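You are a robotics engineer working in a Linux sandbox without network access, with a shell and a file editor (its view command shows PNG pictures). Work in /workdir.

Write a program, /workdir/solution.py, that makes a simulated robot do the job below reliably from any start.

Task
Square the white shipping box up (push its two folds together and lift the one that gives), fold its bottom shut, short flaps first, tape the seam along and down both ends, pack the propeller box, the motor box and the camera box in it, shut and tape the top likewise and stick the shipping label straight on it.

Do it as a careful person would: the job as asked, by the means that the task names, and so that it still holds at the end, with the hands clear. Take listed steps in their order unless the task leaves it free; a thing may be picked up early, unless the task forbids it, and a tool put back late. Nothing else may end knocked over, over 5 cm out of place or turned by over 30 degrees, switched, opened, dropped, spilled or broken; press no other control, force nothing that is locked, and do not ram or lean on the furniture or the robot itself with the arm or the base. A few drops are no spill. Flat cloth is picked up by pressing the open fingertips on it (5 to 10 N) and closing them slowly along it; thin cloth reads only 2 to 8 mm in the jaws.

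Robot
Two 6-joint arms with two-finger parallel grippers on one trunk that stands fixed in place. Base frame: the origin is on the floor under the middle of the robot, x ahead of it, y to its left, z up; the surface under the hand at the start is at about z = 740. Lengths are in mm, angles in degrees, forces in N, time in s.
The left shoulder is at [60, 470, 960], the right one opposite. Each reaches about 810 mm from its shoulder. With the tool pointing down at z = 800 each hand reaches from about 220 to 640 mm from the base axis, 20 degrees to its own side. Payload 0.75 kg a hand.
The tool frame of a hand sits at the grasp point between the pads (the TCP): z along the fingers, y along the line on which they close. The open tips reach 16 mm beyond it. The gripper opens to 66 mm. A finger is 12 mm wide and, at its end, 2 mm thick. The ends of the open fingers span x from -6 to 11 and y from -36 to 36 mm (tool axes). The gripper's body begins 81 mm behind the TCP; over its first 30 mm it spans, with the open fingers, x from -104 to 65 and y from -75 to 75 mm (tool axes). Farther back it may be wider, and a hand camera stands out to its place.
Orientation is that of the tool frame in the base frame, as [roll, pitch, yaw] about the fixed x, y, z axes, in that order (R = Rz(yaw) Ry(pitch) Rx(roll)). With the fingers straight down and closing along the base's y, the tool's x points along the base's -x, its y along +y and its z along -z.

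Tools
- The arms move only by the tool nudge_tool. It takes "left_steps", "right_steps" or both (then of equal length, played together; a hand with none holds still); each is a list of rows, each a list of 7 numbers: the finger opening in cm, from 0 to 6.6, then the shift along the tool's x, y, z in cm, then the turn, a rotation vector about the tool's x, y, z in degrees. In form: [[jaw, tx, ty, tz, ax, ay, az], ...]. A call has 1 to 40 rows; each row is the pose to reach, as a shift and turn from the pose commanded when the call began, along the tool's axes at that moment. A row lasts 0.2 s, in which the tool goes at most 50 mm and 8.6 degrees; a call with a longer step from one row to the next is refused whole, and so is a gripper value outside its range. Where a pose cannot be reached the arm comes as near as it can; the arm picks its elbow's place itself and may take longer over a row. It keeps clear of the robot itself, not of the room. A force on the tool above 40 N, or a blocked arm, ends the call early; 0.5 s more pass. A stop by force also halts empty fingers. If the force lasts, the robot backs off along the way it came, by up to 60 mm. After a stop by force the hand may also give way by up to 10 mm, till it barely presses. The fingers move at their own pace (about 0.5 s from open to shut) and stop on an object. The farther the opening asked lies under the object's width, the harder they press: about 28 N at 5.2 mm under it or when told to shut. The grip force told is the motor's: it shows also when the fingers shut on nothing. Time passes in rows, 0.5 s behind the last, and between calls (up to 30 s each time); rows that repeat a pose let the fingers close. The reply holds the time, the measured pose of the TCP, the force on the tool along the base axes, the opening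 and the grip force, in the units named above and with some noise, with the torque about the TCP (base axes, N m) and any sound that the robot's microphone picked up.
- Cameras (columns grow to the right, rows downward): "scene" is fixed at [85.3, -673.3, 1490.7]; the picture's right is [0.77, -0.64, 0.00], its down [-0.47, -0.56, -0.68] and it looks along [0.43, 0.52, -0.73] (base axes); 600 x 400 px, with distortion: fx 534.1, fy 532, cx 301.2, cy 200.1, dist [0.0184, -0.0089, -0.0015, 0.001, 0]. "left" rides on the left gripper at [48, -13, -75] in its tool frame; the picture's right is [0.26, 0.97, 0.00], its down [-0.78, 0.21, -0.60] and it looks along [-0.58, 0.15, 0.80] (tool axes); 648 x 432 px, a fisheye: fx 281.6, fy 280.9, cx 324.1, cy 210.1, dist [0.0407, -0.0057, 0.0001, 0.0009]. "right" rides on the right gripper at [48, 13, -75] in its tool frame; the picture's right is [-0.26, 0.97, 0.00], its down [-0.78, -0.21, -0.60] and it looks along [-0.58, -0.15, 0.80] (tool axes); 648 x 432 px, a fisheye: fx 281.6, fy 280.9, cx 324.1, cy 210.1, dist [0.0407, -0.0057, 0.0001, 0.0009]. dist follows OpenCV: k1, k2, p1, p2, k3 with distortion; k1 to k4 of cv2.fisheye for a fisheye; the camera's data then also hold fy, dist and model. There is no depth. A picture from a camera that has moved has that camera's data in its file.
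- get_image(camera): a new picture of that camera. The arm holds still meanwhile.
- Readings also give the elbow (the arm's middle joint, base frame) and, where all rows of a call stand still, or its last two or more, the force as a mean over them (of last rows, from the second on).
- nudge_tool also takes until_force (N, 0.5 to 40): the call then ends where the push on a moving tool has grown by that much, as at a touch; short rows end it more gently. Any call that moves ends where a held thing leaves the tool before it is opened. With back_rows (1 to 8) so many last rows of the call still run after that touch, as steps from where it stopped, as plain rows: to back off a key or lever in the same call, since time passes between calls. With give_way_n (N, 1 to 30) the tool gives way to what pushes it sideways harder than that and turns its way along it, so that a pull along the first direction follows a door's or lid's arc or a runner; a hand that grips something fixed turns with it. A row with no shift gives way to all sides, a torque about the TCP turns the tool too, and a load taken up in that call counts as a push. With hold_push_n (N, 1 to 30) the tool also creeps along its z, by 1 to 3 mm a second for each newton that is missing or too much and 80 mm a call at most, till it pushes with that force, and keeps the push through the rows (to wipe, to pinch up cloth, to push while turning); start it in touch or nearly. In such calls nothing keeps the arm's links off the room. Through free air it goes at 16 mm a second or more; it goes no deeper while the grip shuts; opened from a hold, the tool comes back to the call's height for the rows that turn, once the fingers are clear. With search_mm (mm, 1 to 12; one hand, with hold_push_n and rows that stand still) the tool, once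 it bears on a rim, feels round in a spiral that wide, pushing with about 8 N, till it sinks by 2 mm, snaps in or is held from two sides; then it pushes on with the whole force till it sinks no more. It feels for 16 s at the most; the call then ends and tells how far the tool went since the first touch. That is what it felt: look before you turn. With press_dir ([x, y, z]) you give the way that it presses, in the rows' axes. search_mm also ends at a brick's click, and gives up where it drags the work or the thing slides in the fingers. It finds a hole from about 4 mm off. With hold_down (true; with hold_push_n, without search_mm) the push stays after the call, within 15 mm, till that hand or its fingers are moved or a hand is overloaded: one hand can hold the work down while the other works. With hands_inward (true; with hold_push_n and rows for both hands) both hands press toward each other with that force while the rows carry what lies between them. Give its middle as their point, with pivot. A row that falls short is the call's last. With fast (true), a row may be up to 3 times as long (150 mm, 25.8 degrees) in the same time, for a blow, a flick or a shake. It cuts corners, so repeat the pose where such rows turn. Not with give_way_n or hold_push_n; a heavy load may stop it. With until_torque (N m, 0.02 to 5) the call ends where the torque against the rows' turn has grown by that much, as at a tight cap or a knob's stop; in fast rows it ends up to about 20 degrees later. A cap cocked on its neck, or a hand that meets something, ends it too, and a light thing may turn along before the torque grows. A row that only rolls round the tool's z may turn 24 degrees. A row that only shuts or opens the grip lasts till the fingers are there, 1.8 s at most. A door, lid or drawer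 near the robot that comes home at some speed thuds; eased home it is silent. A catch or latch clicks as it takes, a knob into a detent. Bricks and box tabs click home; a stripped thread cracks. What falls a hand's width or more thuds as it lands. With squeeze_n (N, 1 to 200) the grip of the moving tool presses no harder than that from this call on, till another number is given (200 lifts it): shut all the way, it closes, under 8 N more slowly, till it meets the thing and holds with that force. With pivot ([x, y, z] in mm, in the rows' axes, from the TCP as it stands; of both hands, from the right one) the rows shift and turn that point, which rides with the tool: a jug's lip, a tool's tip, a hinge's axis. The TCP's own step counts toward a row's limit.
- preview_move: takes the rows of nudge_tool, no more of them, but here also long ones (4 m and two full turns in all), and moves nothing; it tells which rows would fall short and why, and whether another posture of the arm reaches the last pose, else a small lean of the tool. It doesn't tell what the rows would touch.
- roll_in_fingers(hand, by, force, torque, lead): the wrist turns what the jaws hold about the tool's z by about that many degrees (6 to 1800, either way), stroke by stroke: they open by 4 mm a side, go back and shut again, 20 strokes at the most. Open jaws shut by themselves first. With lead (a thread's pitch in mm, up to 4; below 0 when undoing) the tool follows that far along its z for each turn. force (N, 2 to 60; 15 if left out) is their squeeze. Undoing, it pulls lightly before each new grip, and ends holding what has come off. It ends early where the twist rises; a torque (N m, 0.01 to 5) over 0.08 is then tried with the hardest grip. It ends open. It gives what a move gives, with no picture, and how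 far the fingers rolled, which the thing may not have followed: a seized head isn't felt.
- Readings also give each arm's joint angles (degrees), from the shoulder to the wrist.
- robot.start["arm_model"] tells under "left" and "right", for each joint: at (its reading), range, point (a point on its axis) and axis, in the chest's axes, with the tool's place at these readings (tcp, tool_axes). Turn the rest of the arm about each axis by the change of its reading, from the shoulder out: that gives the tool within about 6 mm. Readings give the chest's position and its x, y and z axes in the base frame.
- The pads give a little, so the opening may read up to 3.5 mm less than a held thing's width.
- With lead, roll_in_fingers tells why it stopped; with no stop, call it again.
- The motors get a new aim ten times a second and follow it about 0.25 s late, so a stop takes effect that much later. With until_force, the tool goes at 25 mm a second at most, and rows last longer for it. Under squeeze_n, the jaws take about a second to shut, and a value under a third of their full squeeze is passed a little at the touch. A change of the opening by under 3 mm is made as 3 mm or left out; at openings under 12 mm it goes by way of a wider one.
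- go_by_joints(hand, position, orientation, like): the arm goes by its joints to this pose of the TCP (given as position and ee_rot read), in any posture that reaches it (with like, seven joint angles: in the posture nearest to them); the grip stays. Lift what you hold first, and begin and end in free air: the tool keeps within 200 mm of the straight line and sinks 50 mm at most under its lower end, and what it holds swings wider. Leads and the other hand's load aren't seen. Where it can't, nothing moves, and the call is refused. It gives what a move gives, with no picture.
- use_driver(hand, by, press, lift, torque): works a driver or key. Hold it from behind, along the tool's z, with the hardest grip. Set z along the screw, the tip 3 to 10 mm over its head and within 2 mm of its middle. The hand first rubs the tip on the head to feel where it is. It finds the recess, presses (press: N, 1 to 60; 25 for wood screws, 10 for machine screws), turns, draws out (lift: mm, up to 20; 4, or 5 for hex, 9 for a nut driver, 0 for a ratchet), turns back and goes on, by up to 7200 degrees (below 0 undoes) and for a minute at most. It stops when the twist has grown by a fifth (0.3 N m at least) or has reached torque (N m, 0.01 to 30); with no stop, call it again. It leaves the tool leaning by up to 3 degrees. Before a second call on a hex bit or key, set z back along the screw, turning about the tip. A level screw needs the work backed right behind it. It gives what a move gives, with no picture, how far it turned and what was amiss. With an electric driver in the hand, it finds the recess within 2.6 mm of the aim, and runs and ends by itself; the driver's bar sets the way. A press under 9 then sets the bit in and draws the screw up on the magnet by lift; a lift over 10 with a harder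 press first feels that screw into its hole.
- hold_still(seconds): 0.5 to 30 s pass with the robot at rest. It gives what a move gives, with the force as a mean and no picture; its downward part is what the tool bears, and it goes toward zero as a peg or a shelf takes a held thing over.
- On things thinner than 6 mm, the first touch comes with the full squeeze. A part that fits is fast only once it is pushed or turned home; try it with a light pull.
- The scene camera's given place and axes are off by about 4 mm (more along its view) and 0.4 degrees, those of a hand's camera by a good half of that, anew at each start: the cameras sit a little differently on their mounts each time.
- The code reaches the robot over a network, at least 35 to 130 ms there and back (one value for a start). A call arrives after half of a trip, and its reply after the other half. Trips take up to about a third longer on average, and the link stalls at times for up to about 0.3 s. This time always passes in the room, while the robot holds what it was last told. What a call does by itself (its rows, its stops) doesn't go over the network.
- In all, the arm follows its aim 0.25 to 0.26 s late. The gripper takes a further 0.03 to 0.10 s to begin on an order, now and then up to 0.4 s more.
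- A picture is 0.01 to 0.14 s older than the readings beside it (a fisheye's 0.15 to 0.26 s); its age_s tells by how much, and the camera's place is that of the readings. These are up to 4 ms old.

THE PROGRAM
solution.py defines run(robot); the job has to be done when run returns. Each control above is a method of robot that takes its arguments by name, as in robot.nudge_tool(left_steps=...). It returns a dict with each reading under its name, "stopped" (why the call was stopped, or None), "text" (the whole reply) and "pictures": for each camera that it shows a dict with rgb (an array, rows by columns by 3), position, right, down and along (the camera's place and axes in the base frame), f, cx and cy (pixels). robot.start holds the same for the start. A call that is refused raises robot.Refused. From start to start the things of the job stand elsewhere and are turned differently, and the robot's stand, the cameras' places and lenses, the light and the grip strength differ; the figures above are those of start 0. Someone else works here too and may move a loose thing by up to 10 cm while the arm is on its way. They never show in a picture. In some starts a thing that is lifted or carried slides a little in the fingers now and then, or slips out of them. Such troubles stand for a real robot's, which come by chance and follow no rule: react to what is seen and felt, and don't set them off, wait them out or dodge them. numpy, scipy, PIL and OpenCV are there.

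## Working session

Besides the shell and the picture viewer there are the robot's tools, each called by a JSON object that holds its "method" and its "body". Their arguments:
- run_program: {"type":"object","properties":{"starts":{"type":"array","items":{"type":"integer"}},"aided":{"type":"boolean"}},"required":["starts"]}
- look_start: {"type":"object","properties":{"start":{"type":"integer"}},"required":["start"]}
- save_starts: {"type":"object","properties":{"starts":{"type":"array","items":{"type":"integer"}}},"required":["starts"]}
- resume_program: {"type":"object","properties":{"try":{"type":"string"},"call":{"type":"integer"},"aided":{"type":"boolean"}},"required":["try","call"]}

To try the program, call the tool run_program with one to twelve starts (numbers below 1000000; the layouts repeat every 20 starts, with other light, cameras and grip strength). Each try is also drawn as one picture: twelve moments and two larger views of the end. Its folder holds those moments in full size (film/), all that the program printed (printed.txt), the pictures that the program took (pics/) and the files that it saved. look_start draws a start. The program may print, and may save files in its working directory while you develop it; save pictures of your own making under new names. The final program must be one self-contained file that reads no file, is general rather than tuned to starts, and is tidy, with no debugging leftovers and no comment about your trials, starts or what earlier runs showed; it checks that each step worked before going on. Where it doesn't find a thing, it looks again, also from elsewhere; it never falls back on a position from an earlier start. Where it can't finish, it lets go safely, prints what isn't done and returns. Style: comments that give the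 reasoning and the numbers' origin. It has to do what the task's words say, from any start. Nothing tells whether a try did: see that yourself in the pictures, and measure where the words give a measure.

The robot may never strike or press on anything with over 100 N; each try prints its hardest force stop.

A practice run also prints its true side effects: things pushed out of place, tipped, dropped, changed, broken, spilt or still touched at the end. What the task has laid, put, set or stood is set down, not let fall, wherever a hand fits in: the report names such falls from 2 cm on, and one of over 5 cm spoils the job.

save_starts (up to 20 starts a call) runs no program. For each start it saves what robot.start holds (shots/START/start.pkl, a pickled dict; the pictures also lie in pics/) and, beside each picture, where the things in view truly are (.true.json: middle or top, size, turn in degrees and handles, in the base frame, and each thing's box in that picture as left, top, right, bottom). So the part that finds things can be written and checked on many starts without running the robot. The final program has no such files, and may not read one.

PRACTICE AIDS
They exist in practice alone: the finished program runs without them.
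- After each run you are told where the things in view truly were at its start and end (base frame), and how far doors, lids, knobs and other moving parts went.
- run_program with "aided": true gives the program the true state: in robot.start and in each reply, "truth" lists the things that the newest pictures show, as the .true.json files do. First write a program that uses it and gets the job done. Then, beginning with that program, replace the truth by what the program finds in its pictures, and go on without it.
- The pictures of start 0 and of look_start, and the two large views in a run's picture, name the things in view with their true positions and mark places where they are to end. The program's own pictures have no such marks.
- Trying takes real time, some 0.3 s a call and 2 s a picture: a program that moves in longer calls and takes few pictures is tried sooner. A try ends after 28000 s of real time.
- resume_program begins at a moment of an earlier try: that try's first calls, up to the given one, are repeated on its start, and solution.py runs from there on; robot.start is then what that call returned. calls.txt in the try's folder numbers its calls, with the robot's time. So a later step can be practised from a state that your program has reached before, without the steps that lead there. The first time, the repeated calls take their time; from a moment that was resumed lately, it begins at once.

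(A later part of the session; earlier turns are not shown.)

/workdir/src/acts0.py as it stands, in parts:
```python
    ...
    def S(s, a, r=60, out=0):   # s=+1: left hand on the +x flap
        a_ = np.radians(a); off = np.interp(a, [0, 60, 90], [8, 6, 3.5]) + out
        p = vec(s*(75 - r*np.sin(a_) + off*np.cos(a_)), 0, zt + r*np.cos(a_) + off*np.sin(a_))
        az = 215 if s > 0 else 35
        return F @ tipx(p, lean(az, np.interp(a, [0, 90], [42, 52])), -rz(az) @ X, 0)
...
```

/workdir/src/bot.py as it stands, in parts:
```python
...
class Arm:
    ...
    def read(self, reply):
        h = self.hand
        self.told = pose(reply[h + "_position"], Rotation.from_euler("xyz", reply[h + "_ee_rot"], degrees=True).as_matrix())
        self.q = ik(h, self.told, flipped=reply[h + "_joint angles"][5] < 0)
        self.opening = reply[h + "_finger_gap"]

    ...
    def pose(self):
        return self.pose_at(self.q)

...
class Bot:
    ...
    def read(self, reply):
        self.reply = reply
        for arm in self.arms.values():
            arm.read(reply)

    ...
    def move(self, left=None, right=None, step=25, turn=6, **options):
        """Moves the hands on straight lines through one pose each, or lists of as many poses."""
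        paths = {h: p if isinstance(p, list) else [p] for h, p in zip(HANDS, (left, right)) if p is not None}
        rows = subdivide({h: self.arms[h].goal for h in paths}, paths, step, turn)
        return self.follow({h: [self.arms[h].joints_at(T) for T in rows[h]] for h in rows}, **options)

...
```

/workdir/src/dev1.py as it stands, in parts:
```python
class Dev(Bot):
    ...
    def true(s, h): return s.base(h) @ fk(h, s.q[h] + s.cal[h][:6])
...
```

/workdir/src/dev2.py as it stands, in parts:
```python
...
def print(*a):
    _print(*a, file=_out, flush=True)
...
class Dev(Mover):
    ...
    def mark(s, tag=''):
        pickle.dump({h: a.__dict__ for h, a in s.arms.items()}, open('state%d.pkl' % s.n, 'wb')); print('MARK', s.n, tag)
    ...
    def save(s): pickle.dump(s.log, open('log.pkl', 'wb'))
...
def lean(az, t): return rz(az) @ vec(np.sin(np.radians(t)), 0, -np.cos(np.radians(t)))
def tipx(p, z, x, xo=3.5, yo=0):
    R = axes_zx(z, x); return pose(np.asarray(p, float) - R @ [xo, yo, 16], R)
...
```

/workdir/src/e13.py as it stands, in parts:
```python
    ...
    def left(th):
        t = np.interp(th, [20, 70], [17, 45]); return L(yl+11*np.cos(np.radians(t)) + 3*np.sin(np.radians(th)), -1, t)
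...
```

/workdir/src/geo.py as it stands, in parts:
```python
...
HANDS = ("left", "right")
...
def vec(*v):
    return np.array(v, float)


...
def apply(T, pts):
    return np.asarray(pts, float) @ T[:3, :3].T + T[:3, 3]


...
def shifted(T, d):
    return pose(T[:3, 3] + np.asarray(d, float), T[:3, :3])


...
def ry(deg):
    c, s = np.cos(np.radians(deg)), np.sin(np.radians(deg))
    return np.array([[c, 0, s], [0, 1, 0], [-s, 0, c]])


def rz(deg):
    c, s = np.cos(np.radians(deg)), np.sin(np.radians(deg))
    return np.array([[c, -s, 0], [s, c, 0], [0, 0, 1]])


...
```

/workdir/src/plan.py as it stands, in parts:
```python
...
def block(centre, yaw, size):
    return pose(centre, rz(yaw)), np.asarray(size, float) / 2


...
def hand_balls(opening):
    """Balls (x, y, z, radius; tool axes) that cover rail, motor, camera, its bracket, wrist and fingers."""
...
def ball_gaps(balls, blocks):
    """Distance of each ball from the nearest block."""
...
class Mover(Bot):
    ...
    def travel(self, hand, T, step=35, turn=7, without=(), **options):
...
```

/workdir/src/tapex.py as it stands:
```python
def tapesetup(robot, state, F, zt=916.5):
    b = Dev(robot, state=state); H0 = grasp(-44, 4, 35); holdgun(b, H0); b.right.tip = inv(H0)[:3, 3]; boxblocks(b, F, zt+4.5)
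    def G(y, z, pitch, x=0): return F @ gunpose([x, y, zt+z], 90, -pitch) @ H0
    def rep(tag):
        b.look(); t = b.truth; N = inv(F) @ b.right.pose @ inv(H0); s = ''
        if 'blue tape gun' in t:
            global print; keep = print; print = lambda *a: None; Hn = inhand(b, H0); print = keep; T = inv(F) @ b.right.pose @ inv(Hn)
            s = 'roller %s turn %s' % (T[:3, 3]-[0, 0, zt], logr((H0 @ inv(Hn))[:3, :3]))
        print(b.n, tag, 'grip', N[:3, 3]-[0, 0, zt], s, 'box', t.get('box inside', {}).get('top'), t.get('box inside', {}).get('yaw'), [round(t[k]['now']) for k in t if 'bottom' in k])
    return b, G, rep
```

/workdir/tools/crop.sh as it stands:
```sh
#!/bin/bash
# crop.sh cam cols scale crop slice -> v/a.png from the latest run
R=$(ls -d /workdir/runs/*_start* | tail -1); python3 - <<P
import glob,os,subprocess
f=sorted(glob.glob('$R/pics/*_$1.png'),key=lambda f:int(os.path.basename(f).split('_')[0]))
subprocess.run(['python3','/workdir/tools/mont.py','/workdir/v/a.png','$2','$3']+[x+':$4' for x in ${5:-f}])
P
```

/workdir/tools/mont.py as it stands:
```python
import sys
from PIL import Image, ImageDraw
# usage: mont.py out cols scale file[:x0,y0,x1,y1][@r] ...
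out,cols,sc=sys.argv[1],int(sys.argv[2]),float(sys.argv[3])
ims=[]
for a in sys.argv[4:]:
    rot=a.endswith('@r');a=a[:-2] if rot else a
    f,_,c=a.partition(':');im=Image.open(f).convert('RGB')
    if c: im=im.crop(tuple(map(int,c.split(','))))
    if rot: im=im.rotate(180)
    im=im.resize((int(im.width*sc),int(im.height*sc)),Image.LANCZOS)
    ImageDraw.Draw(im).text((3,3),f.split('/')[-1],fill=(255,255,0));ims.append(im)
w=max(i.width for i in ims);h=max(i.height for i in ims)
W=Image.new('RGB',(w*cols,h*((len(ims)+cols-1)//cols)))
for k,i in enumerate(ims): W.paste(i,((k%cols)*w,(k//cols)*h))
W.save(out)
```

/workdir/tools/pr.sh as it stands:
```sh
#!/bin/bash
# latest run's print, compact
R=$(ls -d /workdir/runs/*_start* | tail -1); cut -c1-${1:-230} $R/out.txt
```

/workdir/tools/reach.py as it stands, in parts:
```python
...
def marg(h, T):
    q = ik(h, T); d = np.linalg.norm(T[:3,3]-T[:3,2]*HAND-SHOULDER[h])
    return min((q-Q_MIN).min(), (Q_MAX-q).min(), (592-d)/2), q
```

View /workdir/v/a.png

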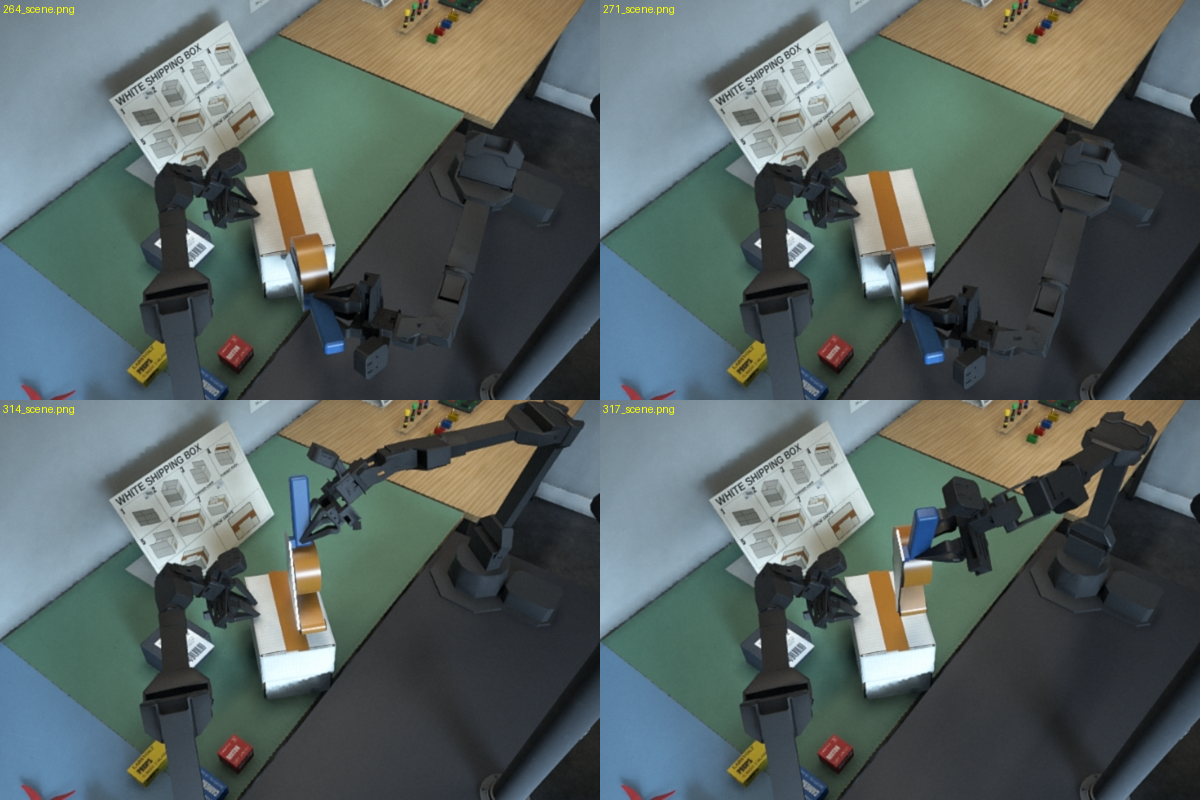

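```bash
cd /workdir && cat > src/e29.py <<'E'
def run(robot):
    F = pose([332.8, -70.5, 0], rz(48)); R = F[:3, :3]; zt = 916.5
    b, G, rep = tapesetup(robot, ('042_start10', 205), F)
    b.move(left=shifted(b.left.goal, [0, 0, 25]), step=8); b.left.jaw = 30
    K2 = lambda z: F @ tipx([62, -10, zt+z], lean(180, 48), X, -2)
    b.travel('left', K2(40)); b.move(left=K2(3.5), step=8, push={'left': -20*Z})
    P = {'right': R @ vec(0, 3, -5)}
    b.move(right=G(-48, 14, 0), step=5, turn=3, push=P); b.move(right=G(12, 14, 0), step=5, push=P); rep('pitch 0')
    b.move(right=G(14, 14, -20), step=5, turn=3, push=P); b.move(right=G(74, 14, -20), step=5, push=P); rep('pitch -20')
    b.move(right=G(76, 14, 40), step=5, turn=3, push=P); rep('back to 40')
    b.move(right=G(106, 15, 60), step=4, turn=3, push=P); rep('edge'); b.mark('edge')
    for a in (30, 60, 90):
        n = vec(0, np.sin(np.radians(a)), np.cos(np.radians(a))); p = vec(0, 112, 1.5) + 12*n
        b.move(right=G(p[1], p[2], 60+a/9), step=4, turn=3, push={'right': R @ (-6*n + 3*np.cross(n, X))}, wait=0)
    rep('corner')
    for z in (-25, -55):
        b.move(right=G(122, z, 70), step=5, push={'right': R @ vec(0, -7, -3)}); rep('down %d' % z)
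    b.move(right=G(140, -55, 70), step=5); b.move(right=G(140, 30, 45), step=8); rep('up'); b.save()
E
./b.sh src/geo.py src/bot.py src/plan.py src/dev2.py src/acts0.py src/tapex.py src/e29.py && python3 tools/dry.py runs/042_start10 | tail -8
```

```text
built 620

left [-76.  11.  31. -43.  36. -54.] [-43.  56. 100.  40.  94.  95.]
right [ 38.  -9.  52. -79.  21. -30.] [105.  55. 111.  44.  86.  50.]
```

{"method": "resume_program", "body": {"try": "042_start10", "call": 205, "aided": true}}

```text
start 10: the program ran to its end; ended at 512 s after 32 calls; force stops 0; side effects: parcel back bottom is still touched; parcel gun is still touched; picture: runs/044_start10/film.png
truly, at the start (base frame, mm): white shipping box middle [383.0, -180.0, 742.0], turned -90.0 degrees; propeller box middle [393.0, 55.0, 755.0], turned -88.0 degrees; white shipping box inside top [338.0, -180.0, 818.0], turned -90.0 degrees; motor box middle [300.0, 5.0, 760.0], turned -86.0 degrees; camera box middle [284.0, 125.0, 757.0], turned -41.0 degrees; shipping label middle [515.0, 85.0, 815.0], turned -90.0 degrees; white shipping box back wall middle [383.0, -330.0, 751.0], turned to 178.0 degrees (shut 90.0, open 0.0); white shipping box back bottom flap middle [294.0, -330.0, 751.0], turned to 0.0 degrees (shut 90.0, open 0.0); white shipping box back top flap middle [472.0, -330.0, 751.0], turned to 0.0 degrees (shut 90.0, open 0.0); white shipping box left wall middle [383.0, -145.0, 748.0], turned to 2.0 degrees (shut 90.0, open 0.0); white shipping box front bottom flap middle [294.0, -180.0, 742.0], turned to 0.0 degrees (shut 90.0, open 0.0); white shipping box front top flap middle [472.0, -180.0, 742.0], turned to 0.0 degrees (shut 90.0, open 0.0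); white shipping box left bottom flap middle [298.0, -145.0, 748.0], turned to 0.0 degrees (shut 90.0, open 0.0); white shipping box left top flap middle [468.0, -145.0, 748.0], turned to 0.0 degrees (shut 90.0, open 0.0); blue tape gun middle [419.0, -566.0, 769.0], turned 10.0 degrees; label feeder middle [541.0, 85.0, 777.0], turned -90.0 degrees
truly, at the end (base frame, mm): white shipping box middle [283.0, -127.0, 866.0], turned -42.0 degrees; propeller box middle [400.0, 288.0, 755.0], turned -90.0 degrees; white shipping box inside top [335.0, -70.0, 911.0], turned -42.0 degrees; motor box middle [270.0, 201.0, 760.0], turned -90.0 degrees; camera box middle [270.0, 289.0, 757.0], turned 0.0 degrees; shipping label middle [515.0, 85.0, 815.0], turned -90.0 degrees; white shipping box back bottom flap middle [364.0, -44.0, 917.0], turned to 90.3 degrees (shut 90.0, open 0.0); white shipping box back wall middle [390.0, -16.0, 866.0], turned to 91.8 degrees (shut 90.0, open 0.0); blue tape gun middle [182.0, 64.0, 1078.0], turned -46.0 degrees; white shipping box left bottom flap middle [281.0, -23.0, 913.0], turned to 90.0 degrees (shut 90.0, open 0.0); white shipping box front bottom flap middle [309.0, -99.0, 917.0], turned to 90.2 degrees (shut 90.0, open 0.0); white shipping box left wall middle [254.0, 4.0, 866.0], turned to 88.2 degrees (shut 90.0, open 0.0); white shipping box back top flap middle [390.0, -16.0, 778.0], turned to 0.6 degrees (shut 90.0, open 0.0); white shipping box left top flap middle [254.0, 4.0, 781.0], turned to 0.0 degrees (shut 90.0, open 0.0); white shipping box front top flap middle [284.0, -127.0, 778.0], turned to 0.5 degrees (shut 90.0, open 0.0); label feeder middle [541.0, 85.0, 777.0], turned -90.0 degrees
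truly, parts that move: white shipping box back wall turns from 90 (shut) to 0 (open) degrees: 178 at the start, 91.7 to 178 on the way, 91.8 at the end; white shipping box back bottom flap turns from 90 (shut) to 0 (open) degrees: 0 at the start, 0 to 90.3 on the way, 90.3 at the end; white shipping box back top flap turns from 90 (shut) to 0 (open) degrees: 0 at the start, -0.8 to 1.1 on the way, 0.6 at the end; white shipping box left wall turns from 90 (shut) to 0 (open) degrees: 2 at the start, 2 to 88.3 on the way, 88.2 at the end; white shipping box front bottom flap turns from 90 (shut) to 0 (open) degrees: 0 at the start, 0 to 90.3 on the way, 90.2 at the end; white shipping box front top flap turns from 90 (shut) to 0 (open) degrees: 0 at the start, 0 to 2 on the way, 0.5 at the end; white shipping box left bottom flap turns from 90 (shut) to 0 (open) degrees: 0 at the start, 0 to 90.1 on the way, 90 at the end; white shipping box left top flap turns from 90 (shut) to 0 (open) degrees: 0 at the start, 0 to 0 on the way, 0 at the end
```

```bash
cd /workdir && tools/pr.sh 170; tools/crop.sh scene 4 1.5 210,140,410,330 "[f[i] for i in (-8,-7,-5,-1)]"
```

```text
call 210 STOP  ['heard: rip, rip']
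212 pitch 0 grip [ 1.9 17.4 17.7] roller [ 3.9 19.3 19.2] turn [-0.1  0.5 -0.7] box [335.0, -70.0, 911.0] -42.0 [90, 90, 90, 90]
call 214 STOP  ['heard: rip, rip']
216 pitch -20 grip [-0.7 80.3 16.2] roller [-0.7 83.6 18.5] turn [ 0.  -0.1 -1.3] box [335.0, -70.0, 911.0] -42.0 [90, 90, 90, 90]
call 217 STOP  ['heard: rip, rip']
219 back to 40 grip [-0.2 79.  16.6] roller [-8.9 81.5 17.5] turn [ 0.6 -3.1 -0.5] box [335.0, -70.0, 911.0] -42.0 [90, 90, 90, 90]
call 220 STOP  ['heard: rip']
222 edge grip [ -1.2 110.7  15.5] roller [ -9.7 112.7  14.8] turn [ 0.5 -2.9 -0.4] box [335.0, -70.0, 911.0] -42.0 [90, 90, 90, 90]
MARK 222 edge
call 224 STOP  ['heard: rip']
227 corner grip [ -0.5 123.6  -6. ] roller [ -7.7 126.7  -8.4] turn [ 0.5 -2.6 -1.1] box [335.0, -70.0, 911.0] -42.0 [90, 90, 90, 90]
call 228 STOP  ['heard: rip']
230 down -25 grip [  0.7 122.5 -32.6] roller [ -8.4 127.1 -36.5] turn [ 0.6 -3.  -1.8] box [335.0, -70.0, 911.0] -42.0 [90, 90, 90, 90]
233 down -55 grip [ -0.9 123.1 -62. ] roller [ -6.2 126.9 -66.5] turn [ 0.4 -1.9 -1.8] box [335.0, -70.0, 911.0] -42.0 [90, 90, 90, 90]
237 up grip [ -0.3 140.6  28.2] roller [ -6.2 145.5  26.8] turn [ 0.4 -2.3 -1.5] box [335.0, -70.0, 911.0] -42.0 [90, 90, 90, 90]
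```

View /workdir/v/a.png

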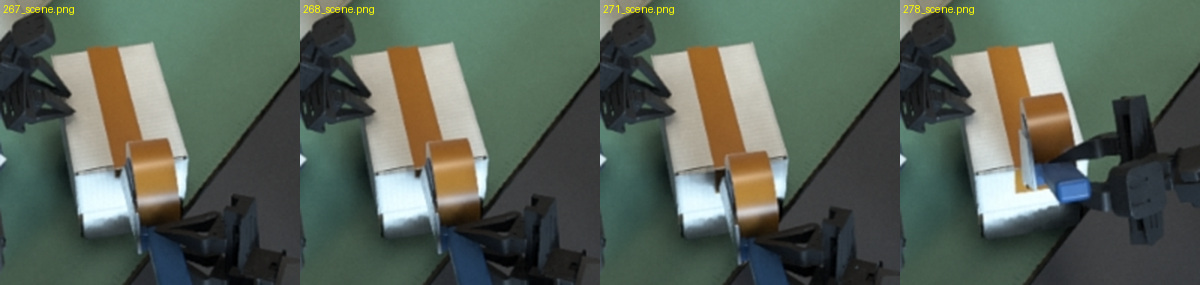

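```bash
cd /workdir
cat > src/e30.py <<'E'
def run(robot):
    F = pose([332.8, -70.5, 0], rz(48)); R = F[:3, :3]; zt = 916.5
    b, G, rep = tapesetup(robot, ('043_start10', 232), F)
    b.move(right=[G(142, -58, 60), G(160, -55, 45), G(200, -45, 25)], step=8); rep('snapped')
    b.move(right=[G(200, 50, 30), G(50, 50, 40)]); P = {'right': R @ vec(0, 3, -6)}
    b.move(right=G(50, 14, 40), step=5, push=P); rep('second')
    b.move(right=G(106, 14, 60), step=4, turn=3, push=P); rep('edge')
    for a in (30, 60, 90):
        n = vec(0, np.sin(np.radians(a)), np.cos(np.radians(a))); p = vec(0, 112, 1.5) + 12*n
        b.move(right=G(p[1], p[2], 60), step=4, turn=3, push={'right': R @ (-6*n + 3*np.cross(n, X))}, wait=0)
    rep('corner')
    for z in (-25, -55):
        b.move(right=G(122, z, 60), step=5, push={'right': R @ vec(0, -7, -3)}); rep('down %d' % z)
    b.mark('down')
    for p in (50, 40, 32, 25, 18):
        out = max(0, 26*np.cos(np.radians(117-(90-p)))-13)
        b.move(right=G(124+out, -58, p), step=6, turn=2.5, push={'right': R @ vec(0, -5, 0)}); rep('cut %d' % p)
    b.move(right=G(160, -55, 20), step=5); rep('off'); b.move(right=G(225, -55, 20), step=8); rep('away'); b.move(right=G(200, 60, 0, -120)); rep('away'); b.save()
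E
./b.sh src/geo.py src/bot.py src/plan.py src/dev2.py src/acts0.py src/tapex.py src/e30.py && python3 tools/dry.py runs/043_start10 | tail -8
```

```text
built 620

right [ 88. -11.  52. -78.  48.  33.] [104.  51.  99. -47.  84.  63.]
```

{"method": "resume_program", "body": {"try": "043_start10", "call": 232, "aided": true}}

```text
start 10: the program ran to its end; ended at 529 s after 45 calls; force stops 0; side effects: parcel back bottom is still touched; parcel gun is still touched; picture: runs/045_start10/film.png
truly, at the start (base frame, mm): white shipping box middle [383.0, -180.0, 742.0], turned -90.0 degrees; propeller box middle [393.0, 55.0, 755.0], turned -88.0 degrees; white shipping box inside top [338.0, -180.0, 818.0], turned -90.0 degrees; motor box middle [300.0, 5.0, 760.0], turned -86.0 degrees; camera box middle [284.0, 125.0, 757.0], turned -41.0 degrees; shipping label middle [515.0, 85.0, 815.0], turned -90.0 degrees; white shipping box back wall middle [383.0, -330.0, 751.0], turned to 178.0 degrees (shut 90.0, open 0.0); white shipping box back bottom flap middle [294.0, -330.0, 751.0], turned to 0.0 degrees (shut 90.0, open 0.0); white shipping box back top flap middle [472.0, -330.0, 751.0], turned to 0.0 degrees (shut 90.0, open 0.0); white shipping box left wall middle [383.0, -145.0, 748.0], turned to 2.0 degrees (shut 90.0, open 0.0); white shipping box front bottom flap middle [294.0, -180.0, 742.0], turned to 0.0 degrees (shut 90.0, open 0.0); white shipping box front top flap middle [472.0, -180.0, 742.0], turned to 0.0 degrees (shut 90.0, open 0.0); white shipping box left bottom flap middle [298.0, -145.0, 748.0], turned to 0.0 degrees (shut 90.0, open 0.0); white shipping box left top flap middle [468.0, -145.0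, 748.0], turned to 0.0 degrees (shut 90.0, open 0.0); blue tape gun middle [419.0, -566.0, 769.0], turned 10.0 degrees; label feeder middle [541.0, 85.0, 777.0], turned -90.0 degrees
truly, at the end (base frame, mm): white shipping box middle [284.0, -128.0, 866.0], turned -42.0 degrees; propeller box middle [400.0, 288.0, 755.0], turned -90.0 degrees; white shipping box inside top [336.0, -71.0, 911.0], turned -42.0 degrees; motor box middle [270.0, 201.0, 760.0], turned -90.0 degrees; camera box middle [270.0, 289.0, 757.0], turned 0.0 degrees; shipping label middle [515.0, 85.0, 815.0], turned -90.0 degrees; white shipping box back bottom flap middle [365.0, -45.0, 917.0], turned to 90.1 degrees (shut 90.0, open 0.0); white shipping box back wall middle [390.0, -17.0, 866.0], turned to 91.7 degrees (shut 90.0, open 0.0); blue tape gun middle [140.0, -60.0, 1110.0], turned 166.0 degrees; white shipping box right bottom flap middle [393.0, -121.0, 913.0], turned to 89.8 degrees (shut 90.0, open 0.0); white shipping box left bottom flap middle [282.0, -24.0, 913.0], turned to 89.8 degrees (shut 90.0, open 0.0); white shipping box front bottom flap middle [310.0, -100.0, 917.0], turned to 90.1 degrees (shut 90.0, open 0.0); white shipping box left wall middle [254.0, 2.0, 866.0], turned to 88.3 degrees (shut 90.0, open 0.0); white shipping box back top flap middle [390.0, -17.0, 778.0], turned to 0.7 degrees (shut 90.0, open 0.0); white shipping box left top flap middle [254.0, 2.0, 781.0], turned to 0.0 degrees (shut 90.0, open 0.0); white shipping box front top flap middle [285.0, -128.0, 778.0], turned to 0.4 degrees (shut 90.0, open 0.0)
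truly, parts that move: white shipping box back wall turns from 90 (shut) to 0 (open) degrees: 178 at the start, 91.7 to 178 on the way, 91.7 at the end; white shipping box back bottom flap turns from 90 (shut) to 0 (open) degrees: 0 at the start, 0 to 90.2 on the way, 90.1 at the end; white shipping box back top flap turns from 90 (shut) to 0 (open) degrees: 0 at the start, 0 to 0.7 on the way, 0.7 at the end; white shipping box left wall turns from 90 (shut) to 0 (open) degrees: 2 at the start, 2 to 88.3 on the way, 88.3 at the end; white shipping box front bottom flap turns from 90 (shut) to 0 (open) degrees: 0 at the start, 0 to 90.3 on the way, 90.1 at the end; white shipping box front top flap turns from 90 (shut) to 0 (open) degrees: 0 at the start, 0 to 0.9 on the way, 0.4 at the end; white shipping box left bottom flap turns from 90 (shut) to 0 (open) degrees: 0 at the start, 0 to 90 on the way, 89.8 at the end; white shipping box left top flap turns from 90 (shut) to 0 (open) degrees: 0 at the start, 0 to 0 on the way, 0 at the end
```

```bash
cd /workdir && tools/pr.sh 170; tools/crop.sh scene 4 1.5 210,140,410,330 "[f[i] for i in (-9,-5,-2,-1)]"
```

```text
call 233 STOP  ['heard: snap']
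235 snapped grip [ -0.1 201.9 -46.3] roller [  2.4 204.  -47.4] turn [-0.1  0.7 -0.9] box [335.0, -70.0, 911.0] -42.0 [90, 90, 90]
call 237 STOP  ['heard: rip']
239 second grip [ 1.4 54.1 17.8] roller [ 2.5 55.7 16.9] turn [-0.1  0.4 -0.7] box [335.0, -70.0, 911.0] -42.0 [90, 90, 90]
call 240 STOP  ['heard: rip, rip, rip']
242 edge grip [ -1.2 108.7  15.2] roller [  0.6 107.9  15.7] turn [-0.1  0.4  0.3] box [335.0, -70.0, 911.0] -42.0 [90, 90, 90]
call 245 STOP  ['heard: rip']
247 corner grip [ -0.7 124.2  -4.2] roller [  0.1 126.8  -7.7] turn [-0.1  0.3 -1.3] box [335.0, -70.0, 911.0] -42.0 [90, 90, 90]
call 248 STOP  ['heard: rip']
250 down -25 grip [ -0.5 122.8 -30.9] roller [  0.1 127.2 -35.7] turn [-0.   0.2 -2.1] box [335.0, -70.0, 911.0] -42.0 [90, 90, 90]
call 251 STOP  ['heard: rip']
253 down -55 grip [ -0.9 122.2 -61.1] roller [ -1.6 126.3 -66.4] turn [ 0.  -0.2 -2.2] box [335.0, -71.0, 911.0] -42.0 [90, 90, 90]
MARK 253 down
256 cut 50 grip [  0.3 121.3 -60.8] roller [ -0.4 125.5 -65. ] turn [ 0.  -0.3 -2. ] box [335.0, -71.0, 911.0] -42.0 [90, 90, 90]
259 cut 40 grip [  0.5 124.9 -56.9] roller [  2.5 130.2 -60.5] turn [-0.1  0.6 -2.1] box [335.0, -71.0, 911.0] -42.0 [90, 90, 90]
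262 cut 32 grip [  1.4 132.2 -53.8] roller [  0.  138.  -56.2] turn [ 0.1 -0.6 -2.2] box [335.0, -71.0, 911.0] -42.0 [90, 90, 90]
265 cut 25 grip [  2.7 135.9 -50. ] roller [ -0.1 144.  -51.7] turn [ 0.2 -1.1 -2.6] box [335.0, -71.0, 911.0] -42.0 [90, 90, 90]
268 cut 18 grip [  3.1 141.8 -45.1] roller [ -0.3 149.5 -45.5] turn [ 0.2 -1.3 -2.8] box [335.0, -71.0, 911.0] -42.0 [90, 90, 90]
271 off grip [ -2.2 161.2 -58.1] roller [ -7.3 169.1 -59.3] turn [ 0.3 -1.8 -2.7] box [336.0, -71.0, 911.0] -42.0 [90, 90, 90]
call 272 STOP  ['heard: snap']
274 away grip [ -1.4 225.6 -57.6] roller [ -4.8 234.1 -59.4] turn [ 0.2 -1.1 -2.9] box [336.0, -71.0, 911.0] -42.0 [90, 90, 90]
277 away grip [-121.2  200.6   57.9] roller [-124.   206.    58.4] turn [ 0.2 -1.  -2. ] box [336.0, -71.0, 911.0] -42.0 [90, 90, 90]
```

View /workdir/v/a.png

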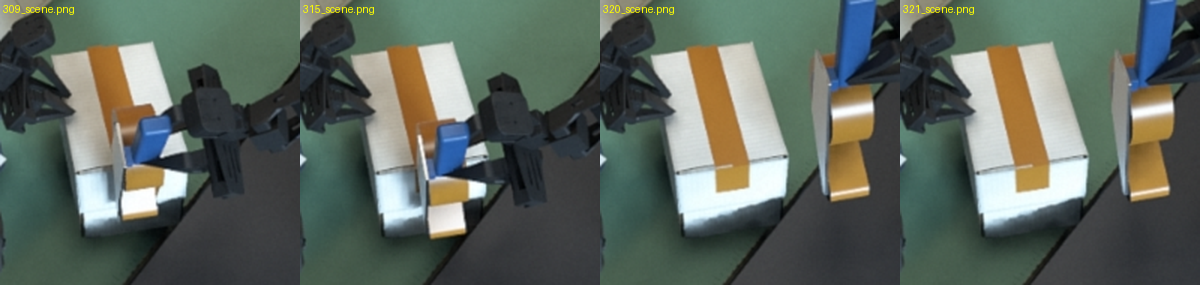

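```bash
cd /workdir
cat tools/reach.py tools/common.py tools/dry.py; python3 - <<'E'
import json,glob
for n in range(20):
    T={}
    for f in glob.glob(f'/workdir/shots/{n}/pics/*.true.json'):
        d=json.load(open(f))
        if n==0 and 'scene' in f: print(type(d), str(d)[:300])
        for x in (d if isinstance(d,list) else d.get('things',[])): T[x['name']]=x
    if n==0: print(list(T))
E
```

```text
import numpy as np, itertools
exec(open('/workdir/src/geo.py').read())
def lean(az, t): return rz(az) @ vec(np.sin(np.radians(t)), 0, -np.cos(np.radians(t)))
def tipx(p, z, x, xo=3.5, yo=0):
    R = axes_zx(z, x); return pose(np.asarray(p, float) - R @ [xo, yo, 16], R)
def gunpose(p, az, phi):
    t = rz(az) @ X
    return pose(p, np.column_stack([-Z, -t, np.cross(Z, t)]) @ rz(-phi))
def grasp(x, z, tau, flip=True): return pose([x-137, 34.0, z], axes_zx(lean(0, tau), X if flip else -X))
def marg(h, T):
    q = ik(h, T); d = np.linalg.norm(T[:3,3]-T[:3,2]*HAND-SHOULDER[h])
    return min((q-Q_MIN).min(), (Q_MAX-q).min(), (592-d)/2), q
import sys,json,pickle,glob,itertools,os
exec(open('/workdir/src/geo.py').read())
np.set_printoptions(suppress=True,linewidth=200,precision=2)
def loadpic(f):
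    c=json.load(open(f.replace('.png','.json')));c['rgb']=cv2.imread(f)[:,:,::-1].copy();return c
def loadlog(run):
    L=pickle.load(open(run+'/log.pkl','rb'))
    fs=[f for f in sorted(glob.glob(run+'/pics/*.png'),key=lambda f:int(os.path.basename(f).split('_')[0])) if not os.path.basename(f).startswith('000')]
    P=[e for e in L if e['kind']=='pic']
    assert len(P)==len(fs),(len(P),len(fs))
    for e,f in zip(P,fs): e['file']=f
    return L,P
def ortho(c,T,x0,x1,y0,y1,z,s=1.0):
    xs=np.arange(x1,x0,-1/s);ys=np.arange(y1,y0,-1/s);gx,gy=np.meshgrid(xs,ys,indexing='ij')
    p=project(c,T,np.column_stack([gx.ravel(),gy.ravel(),np.full(gx.size,z)])).astype(np.float32)
    return cv2.remap(c['rgb'],p[:,0].reshape(gx.shape),p[:,1].reshape(gx.shape),cv2.INTER_CUBIC)
def save(f,im): cv2.imwrite('/workdir/v/'+f,im[:,:,::-1])
def grid(ims,cols):
    h=max(i.shape[0] for i in ims);w=max(i.shape[1] for i in ims)
    W=np.zeros((h*((len(ims)+cols-1)//cols),w*cols,3),np.uint8)
    for k,i in enumerate(ims): W[k//cols*h:k//cols*h+i.shape[0],k%cols*w:k%cols*w+i.shape[1]]=i
    return W
# dry run of solution.py on a perfect robot: prints WARNs and joint ranges.  usage: dry.py [run dir with log.pkl for truth]
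import sys,pickle,os,glob,json,numpy as np
os.makedirs('/tmp/dry',exist_ok=True); os.chdir('/tmp/dry')
G={}; exec(open('/workdir/solution.py').read(),G); globals().update({k:G[k] for k in 'fk ik MIRROR HANDS Rotation'.split()})
start=pickle.load(open('/workdir/shots/10/start.pkl','rb'))
truth=[]
for f in glob.glob('/workdir/shots/10/pics/*.true.json'):
    j=json.load(open(f)); truth+= j if isinstance(j,list) else j.get('things',[])
if len(sys.argv)>1:
    t={}
    for e in pickle.load(open('/workdir/'+sys.argv[1]+'/log.pkl','rb')):
        if len(sys.argv)<3 or e['n']<=int(sys.argv[2]): t.update(e['truth'])
    truth+=list(t.values())
class Fake:
    class Refused(Exception): pass
    def __init__(s): s.start=start
    def get_image(s,camera): return dict(pictures=start['pictures'],truth=truth)
    def __getattr__(s,k): return lambda **kw: dict(start,stopped=None,text='')
G['Bot'].read=(lambda old: lambda s,r: old(s,r) if not hasattr(s,'reply') else None)(G['Bot'].read)
G['Bot'].settle=lambda *a,**k: None
old=G['Bot'].follow; R={h:[] for h in HANDS}
def follow(s,rows,**kw):
    r=old(s,rows,**kw)
    for h,q in rows.items(): a=s.arms[h]; a.q=q[-1]; a.told=fk(h,a.q); R[h]+=list(q)
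    return r
G['Bot'].follow=follow
G['print']=G['print']; G['Dev'].say=lambda s,h,tag='': G['print'](s.n,tag,h[0],s.arms[h].q.round()) if os.environ.get('V') else None
G['Dev'].box=lambda s,*a,**k: s.look()
G['DRY']=True; G['run'](Fake())
print(''.join(l for l in open('out.txt') if l.startswith('WARN') or os.environ.get('V'))[:1500])
for h in HANDS:
    if R[h]: print(h,np.min(R[h],0).round(),np.max(R[h],0).round())
<class 'dict'> {'time_s': 0.0, 'things': [{'name': 'white shipping box', 'centre': [444.0, -165.0, 742.0], 'size': [220.0, 101.0, 4.0], 'yaw': -98.0, 'tilt': 0, 'foot_top_z': [740.0, 743.0]}, {'name': 'propeller box', 'centre': [374.0, 52.0, 755.0], 'size': [140.0, 44.0, 30.0], 'yaw': -94.0, 'tilt': 0, 'foot_top_z
['white shipping box', 'propeller box', 'white shipping box inside', 'motor box', 'camera box', 'shipping label', 'label feeder', 'white shipping box back bottom flap', 'white shipping box right bottom flap', 'white shipping box back wall', 'white shipping box front bottom flap', 'white shipping box left bottom flap', 'white shipping box right wall', 'white shipping box left wall', 'white shipping box back top flap', 'white shipping box right top flap']
```

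```bash
cd /workdir && python3 - <<'E'
import json,glob
names=set()
for n in range(20):
    T={}
    for f in glob.glob(f'/workdir/shots/{n}/pics/*.true.json'):
        for x in json.load(open(f))['things']: T[x['name']]=x
    names|={k for k in T if 'shipping box' not in k}
    def s(k):
        x=T.get(k); return '%4d %4d %4d'%(*x['centre'][:2],x['yaw']) if x else '   -    -    -'
    sc=json.load(open(f'/workdir/shots/{n}/pics/000_scene.json'))
    print('%2d'%n,'|'.join(s(k) for k in ('white shipping box','propeller box','motor box','camera box','label feeder','blue tape gun')),'|',[int(v) for v in sc['position']])
print(names)
E
grep -l leaflet tools/*.py; ls *.pkl *.json 2>/dev/null; python3 tools/mont.py v/a.png 5 0.5 $(for n in $(seq 0 19); do echo shots/$n/pics/000_scene.png; done)
```

```text
 0  444 -165  -98| 374   52  -94| 264  161   46| 236   -9 -100| 518  119  -78|   -    -    - | [85, -673, 1490]
 1  346 -149  -60| 339  127  -83| 257   23   11| 233  169 -111| 530  102  -96| 388 -489   13 | [149, -714, 1585]
 2  327 -126  -94| 381   82  -83| 258   96  -87| 317  213 -154| 515  140  -85|   -    -    - | [-2, -22, 1705]
 3  305 -140  -87| 365   80  -74| 236  114   98| 264  275  118| 511   25 -115|   -    -    - | [135, 692, 1340]
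 4  436 -221  -79| 444   -9  -91| 323  -36  -28| 382  144   -2| 553   38  -80|   -    -    - | [141, -1079, 1642]
 5  354  -49 -104| 299  381   26| 392  268 -111| 293  171 -177| 530  250  -55|   -    -    - | [-276, 516, 1377]
 6  333 -180  -90| 343   55  -88| 505  -34  -49| 242   68 -156| 491   85  -90| 369 -566   10 | [-81, 332, 1473]
 7  454 -161  -95| 427  211   77| 344   76   71| 475   31   91| 599   71  -77|   -    -    - | [332, 664, 1339]
 8    -    -    -| 348   80   86| 265  -60  -88| 428  229  127| 580  199  -55| 417 -511   21 | [-133, -861, 2182]
 9  366 -142  -84| 367   82   20| 561   10 -155| 345  231  178| 584  156 -102|   -    -    - | [-106, 850, 2098]
10  383 -180  -90| 393   55  -88| 300    5  -86| 284  125  -41| 541   85  -90| 419 -566   10 | [-112, 498, 1820]
11  384  -74  -92| 470  111   -1| 461  289 -112| 367  239   75| 582  239 -102|   -    -    - | [81, 415, 1585]
12  426 -163 -102| 340   55  -86| 247   -7  165| 247  118 -103| 458  164 -105|   -    -    - | [268, -731, 1560]
13  433 -180  -90| 443   55  -88| 368   25  -44| 364  189  174|   -    -    -|   -    -    - | [292, -819, 1415]
14    -    -    -| 443  187  -87| 370  142 -103| 352  235  -54| 609  151 -101| 481 -514   -4 | [-355, 904, 1946]
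15  363 -177  -84| 348   50 -148| 378  251   81| 276  218  157|   -    -    -|   -    -    - | [165, -611, 1581]
16  268 -135  -85| 319  203   20| 366   47  -63| 246   84 -117|   -    -    -|   -    -    - | [144, -865, 1433]
17  424 -123  -94| 468   99  -77| 343   87   97| 447  239   53| 585  138  -85|   -    -    - | [49, 586, 1868]
18  329 -228 -108| 343  -44   21| 221  -29   99| 371  141   17| 516   81  -55|   -    -    - | [-206, 831, 2039]
19  488 -228  -82| 526   59   62| 366   -2 -138| 384  172   84| 661  111  -82| 529 -589   28 | [-115, 233, 1384]
{'camera box', 'label feeder', 'blue tape gun', 'green clip-in battery', 'motor box', 'nose camera', 'leaflet', 'shipping label', 'propeller box'}
```

View /workdir/v/a.png

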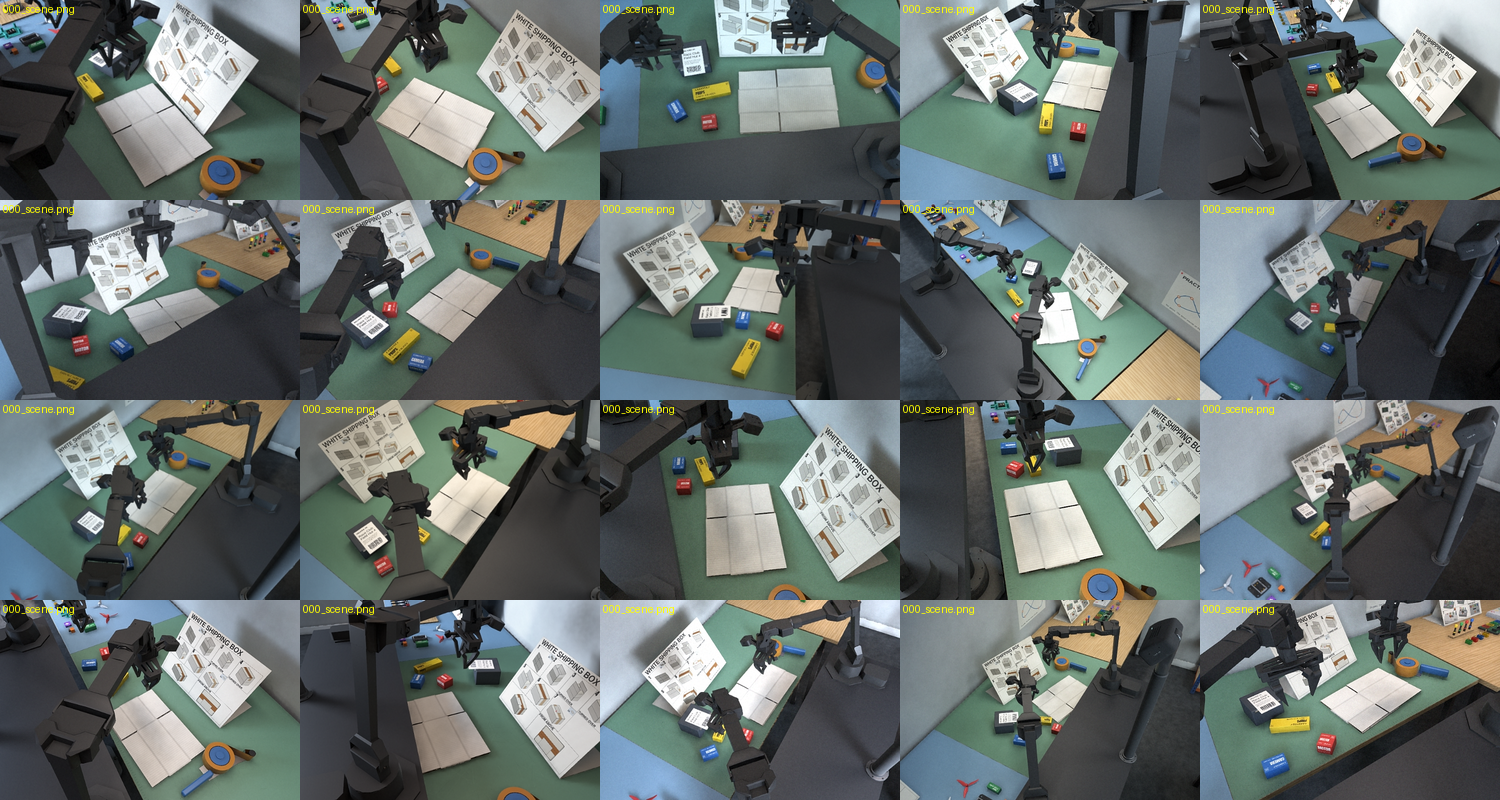

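```bash
cd /workdir && cat > tools/flip.py <<'E'
exec(open('/workdir/tools/reach.py').read()); exec(open('/workdir/src/bot.py').read()); exec(open('/workdir/src/plan.py').read())
np.set_printoptions(precision=0,suppress=True,linewidth=200)
room=[block([500,0,240],0,[3000,3000,1000]),block([-115,0,783],0,[600,1400,100])]
def hand(S,s,d,up,tilt):
    # S: frame on the axis (y toward left hand, z = up at start); up=+1 camera on top at start; tilt>0 = hand raised toward S's z
    z=vec(0,-s*np.cos(np.radians(tilt)),-np.sin(np.radians(tilt)))
    return S@tipx([0,s*d,0],z,up*vec(0,-s*np.sin(np.radians(tilt)),np.cos(np.radians(tilt))))
def path(c0,a0,c1,a1,mid,am,roll,t0,style):
    out=[]
    for u in np.linspace(0,1,6): out.append((pose(c0+(mid-c0)*[u*u,u*u,u],rz(a0+(am-a0)*u*u)),t0*(1-u*style)))
    for r in np.linspace(0,180,13)[1:]: out.append((pose(mid,rz(am)@ry(roll*r)),t0*(1-style)*np.cos(np.radians(r))))
    for u in np.linspace(1,0,6)[1:]: out.append((pose(c1+(mid-c1)*[u*u,u*u,u],rz(a1+(am-a1)*u*u)@ry(roll*180)),-t0*(1-u*style)))
    return out
res=[]
for walls,d,off in (('long',78.5,-90),('end',113.5,0)):
  for roll in (1,-1):
   for t0 in (25,35,45,55):
    for style in (0,1):
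     for am in (-30,-15,0,15,30):
      for mx in (300,360,420):
        mid=vec(mx,-40,960); best={}
        P=path(vec(340,-70,830),50+off,vec(340,-30,830),50+off,mid,am,roll,t0,style)
        for h,s in zip(HANDS,(1,-1)):
            for up in (1,-1):
                T=[hand(S,s,d,up,t) for S,t in P]; M=[marg(h,x) for x in T]; q=np.array([m[1] for m in M]); m=min(x[0] for x in M)
                if np.abs(np.diff(q,axis=0)).max()>45: m=-99
                if m>0:
                    B=hand_balls(60)[:13]; m=min(m,min(ball_gaps(np.column_stack([apply(x,B[:,:3]),B[:,3]]),room).min() for x in T))
                if m>best.get(h,(-1e9,))[0]: best[h]=(round(m),up,q.min(0),q.max(0))
        res.append((min(best['left'][0],best['right'][0]),walls,roll,t0,style,am,mx,best))
res.sort(key=lambda r:-r[0])
for w in ('long','end'):
    for r in [r for r in res if r[1]==w][:7]: print(r[:7],[r[7][h][:2] for h in HANDS])
print(res[0][7])
E
time python3 tools/flip.py
```

```text
(-11, 'long', 1, 25, 1, -30, 300) [(7, -1), (-11, 1)]
(-11, 'long', 1, 35, 1, -30, 300) [(11, -1), (-11, 1)]
(-11, 'long', 1, 45, 1, -30, 300) [(13, -1), (-11, 1)]
(-11, 'long', -1, 25, 1, -30, 300) [(6, 1), (-11, -1)]
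(-11, 'long', -1, 35, 1, -30, 300) [(10, 1), (-11, -1)]
(-11, 'long', -1, 45, 1, -30, 300) [(13, 1), (-11, -1)]
(-99, 'long', 1, 25, 0, -30, 300) [(7, -1), (-99, 1)]
(-7, 'end', 1, 25, 1, 30, 300) [(-7, 1), (4, -1)]
(-7, 'end', 1, 35, 1, 30, 300) [(-7, 1), (10, -1)]
(-7, 'end', 1, 45, 1, 30, 300) [(-7, 1), (14, -1)]
(-7, 'end', 1, 55, 1, 30, 300) [(-7, 1), (18, -1)]
(-7, 'end', -1, 25, 1, 30, 300) [(-7, -1), (5, 1)]
(-7, 'end', -1, 35, 1, 30, 300) [(-7, -1), (11, 1)]
(-7, 'end', -1, 45, 1, 30, 300) [(-7, -1), (15, 1)]
{'left': (-7, 1, array([ -83.,   12.,  122.,  123.,   47., -175.]), array([-71.,  31., 145., 168.,  70.,  25.])), 'right': (4, -1, array([  19.,   34.,   49.,   54.,   97., -135.]), array([ 25.,  64., 101.,  83., 105.,  58.]))}
real	0m4.863s
user	0m4.851s
sys	0m0.091s
```

```bash
cd /workdir && python3 - <<'E'
s=open('tools/flip.py').read()
s=s[:s.index('res=[]')]+'''
res=[]
for walls,d,off,h,s in (('long',78.5,-90,'left',1),('end',113.5,0,'right',-1)):
  for roll in (1,-1):
   for t0 in (35,45,55):
    for style in (0,0.5,1):
     for am in (50+off,35+off if off==0 else -25,20 if off==0 else -10):
      for mx,my in ((300,-40),(350,-40),(350,30),(300,30),(350,-100)):
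        worst={1:99,-1:99}
        for up in (1,-1):
          for c0,c1 in (((330,-70),(330,-30)),((390,-50),(390,-10))):
            P=path(vec(*c0,830),50+off,vec(*c1,830),50+off,vec(mx,my,930),am,roll,t0,style)
            T=[hand(S,s,d,up,t) for S,t in P]; M=[marg(h,x) for x in T]; q=np.array([m[1] for m in M]); m=min(x[0] for x in M)
            if np.abs(np.diff(q,axis=0)).max()>45: m=-99
            if m>0:
                B=hand_balls(60)[:13]; m=min(m,min(ball_gaps(np.column_stack([apply(x,B[:,:3]),B[:,3]]),room).min() for x in T))
            worst[up]=min(worst[up],round(m))
          res.append((worst[up],walls,roll,up,t0,style,am,mx,my,q.min(0),q.max(0)))
res.sort(key=lambda r:-r[0])
for w in ('long','end'):
    for r in [r for r in res if r[1]==w][:9]: print(*r)
'''
open('tools/flip2.py','w').write(s)
E
time python3 tools/flip2.py
```

```text
1 long 1 -1 35 0 -40 300 -40 [-38.  32.  37. -90.  66. -71.] [-30.  66.  94. -54. 106. 108.]
1 long 1 -1 35 0 -40 350 30 [-33.  33.  37. -83.  75. -69.] [-23.  66.  92. -53. 114. 113.]
1 long 1 -1 35 0 -40 300 30 [-33.  26.  37. -85.  71. -68.] [-26.  66. 104. -53. 108. 116.]
1 long 1 -1 35 0 -25 300 -40 [ -39.   21.   37. -106.   51.  -70.] [-30.  66. 113. -54.  90. 108.]
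1 long 1 -1 35 0 -25 350 -40 [ -35.   27.   37. -100.   55.  -74.] [-30.  66. 103. -54.  94. 106.]
1 long 1 -1 35 0 -25 350 30 [-33.  22.  37. -95.  61. -68.] [-23.  66. 111. -54.  98. 113.]
1 long 1 -1 35 0 -25 300 30 [-33.  16.  37. -99.  57. -68.] [-25.  66. 122. -54.  95. 116.]
1 long 1 -1 35 0 -25 350 -100 [ -41.   33.   37. -103.   50.  -82.] [-30.  66.  93. -54.  92. 105.]
1 long 1 -1 35 0 -10 300 -40 [ -46.   13.   37. -130.   36.  -70.] [-30.  66. 127. -54.  88. 109.]
-3 end -1 1 55 0 35 300 -40 [  20.   13.   30.   32.   53. -108.] [ 32.  65. 118.  89. 113.  74.]
-3 end -1 1 55 0 35 350 -40 [  18.   20.   30.   32.   57. -108.] [ 31.  65. 107.  85. 121.  75.]
-3 end -1 1 55 0 35 300 30 [  27.   18.   30.   32.   48. -108.] [ 39.  65. 110.  95. 112.  83.]
-3 end -1 1 55 0 35 350 -100 [  10.   16.   30.   32.   62. -111.] [ 31.  65. 111.  80. 122.  68.]
-3 end -1 1 55 0 20 300 -40 [  19.    2.   30.   32.   38. -108.] [ 33.  65. 134. 107.  98.  83.]
-3 end -1 1 55 0 20 350 -40 [  17.    9.   30.   32.   42. -108.] [ 31.  65. 125. 102. 103.  83.]
-3 end -1 1 55 0 20 350 30 [  25.   15.   30.   32.   36. -108.] [ 37.  65. 117. 109.  99.  91.]
-3 end -1 1 55 0 20 350 -100 [   8.    5.   30.   32.   48. -109.] [ 31.  65. 129.  94. 107.  75.]
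-3 end -1 1 55 0.5 35 300 -40 [  20.   27.   30.   32.   78. -124.] [ 31.  65. 106.  83. 106.  65.]
real	0m5.995s
user	0m6.150s
sys	0m0.036s
```

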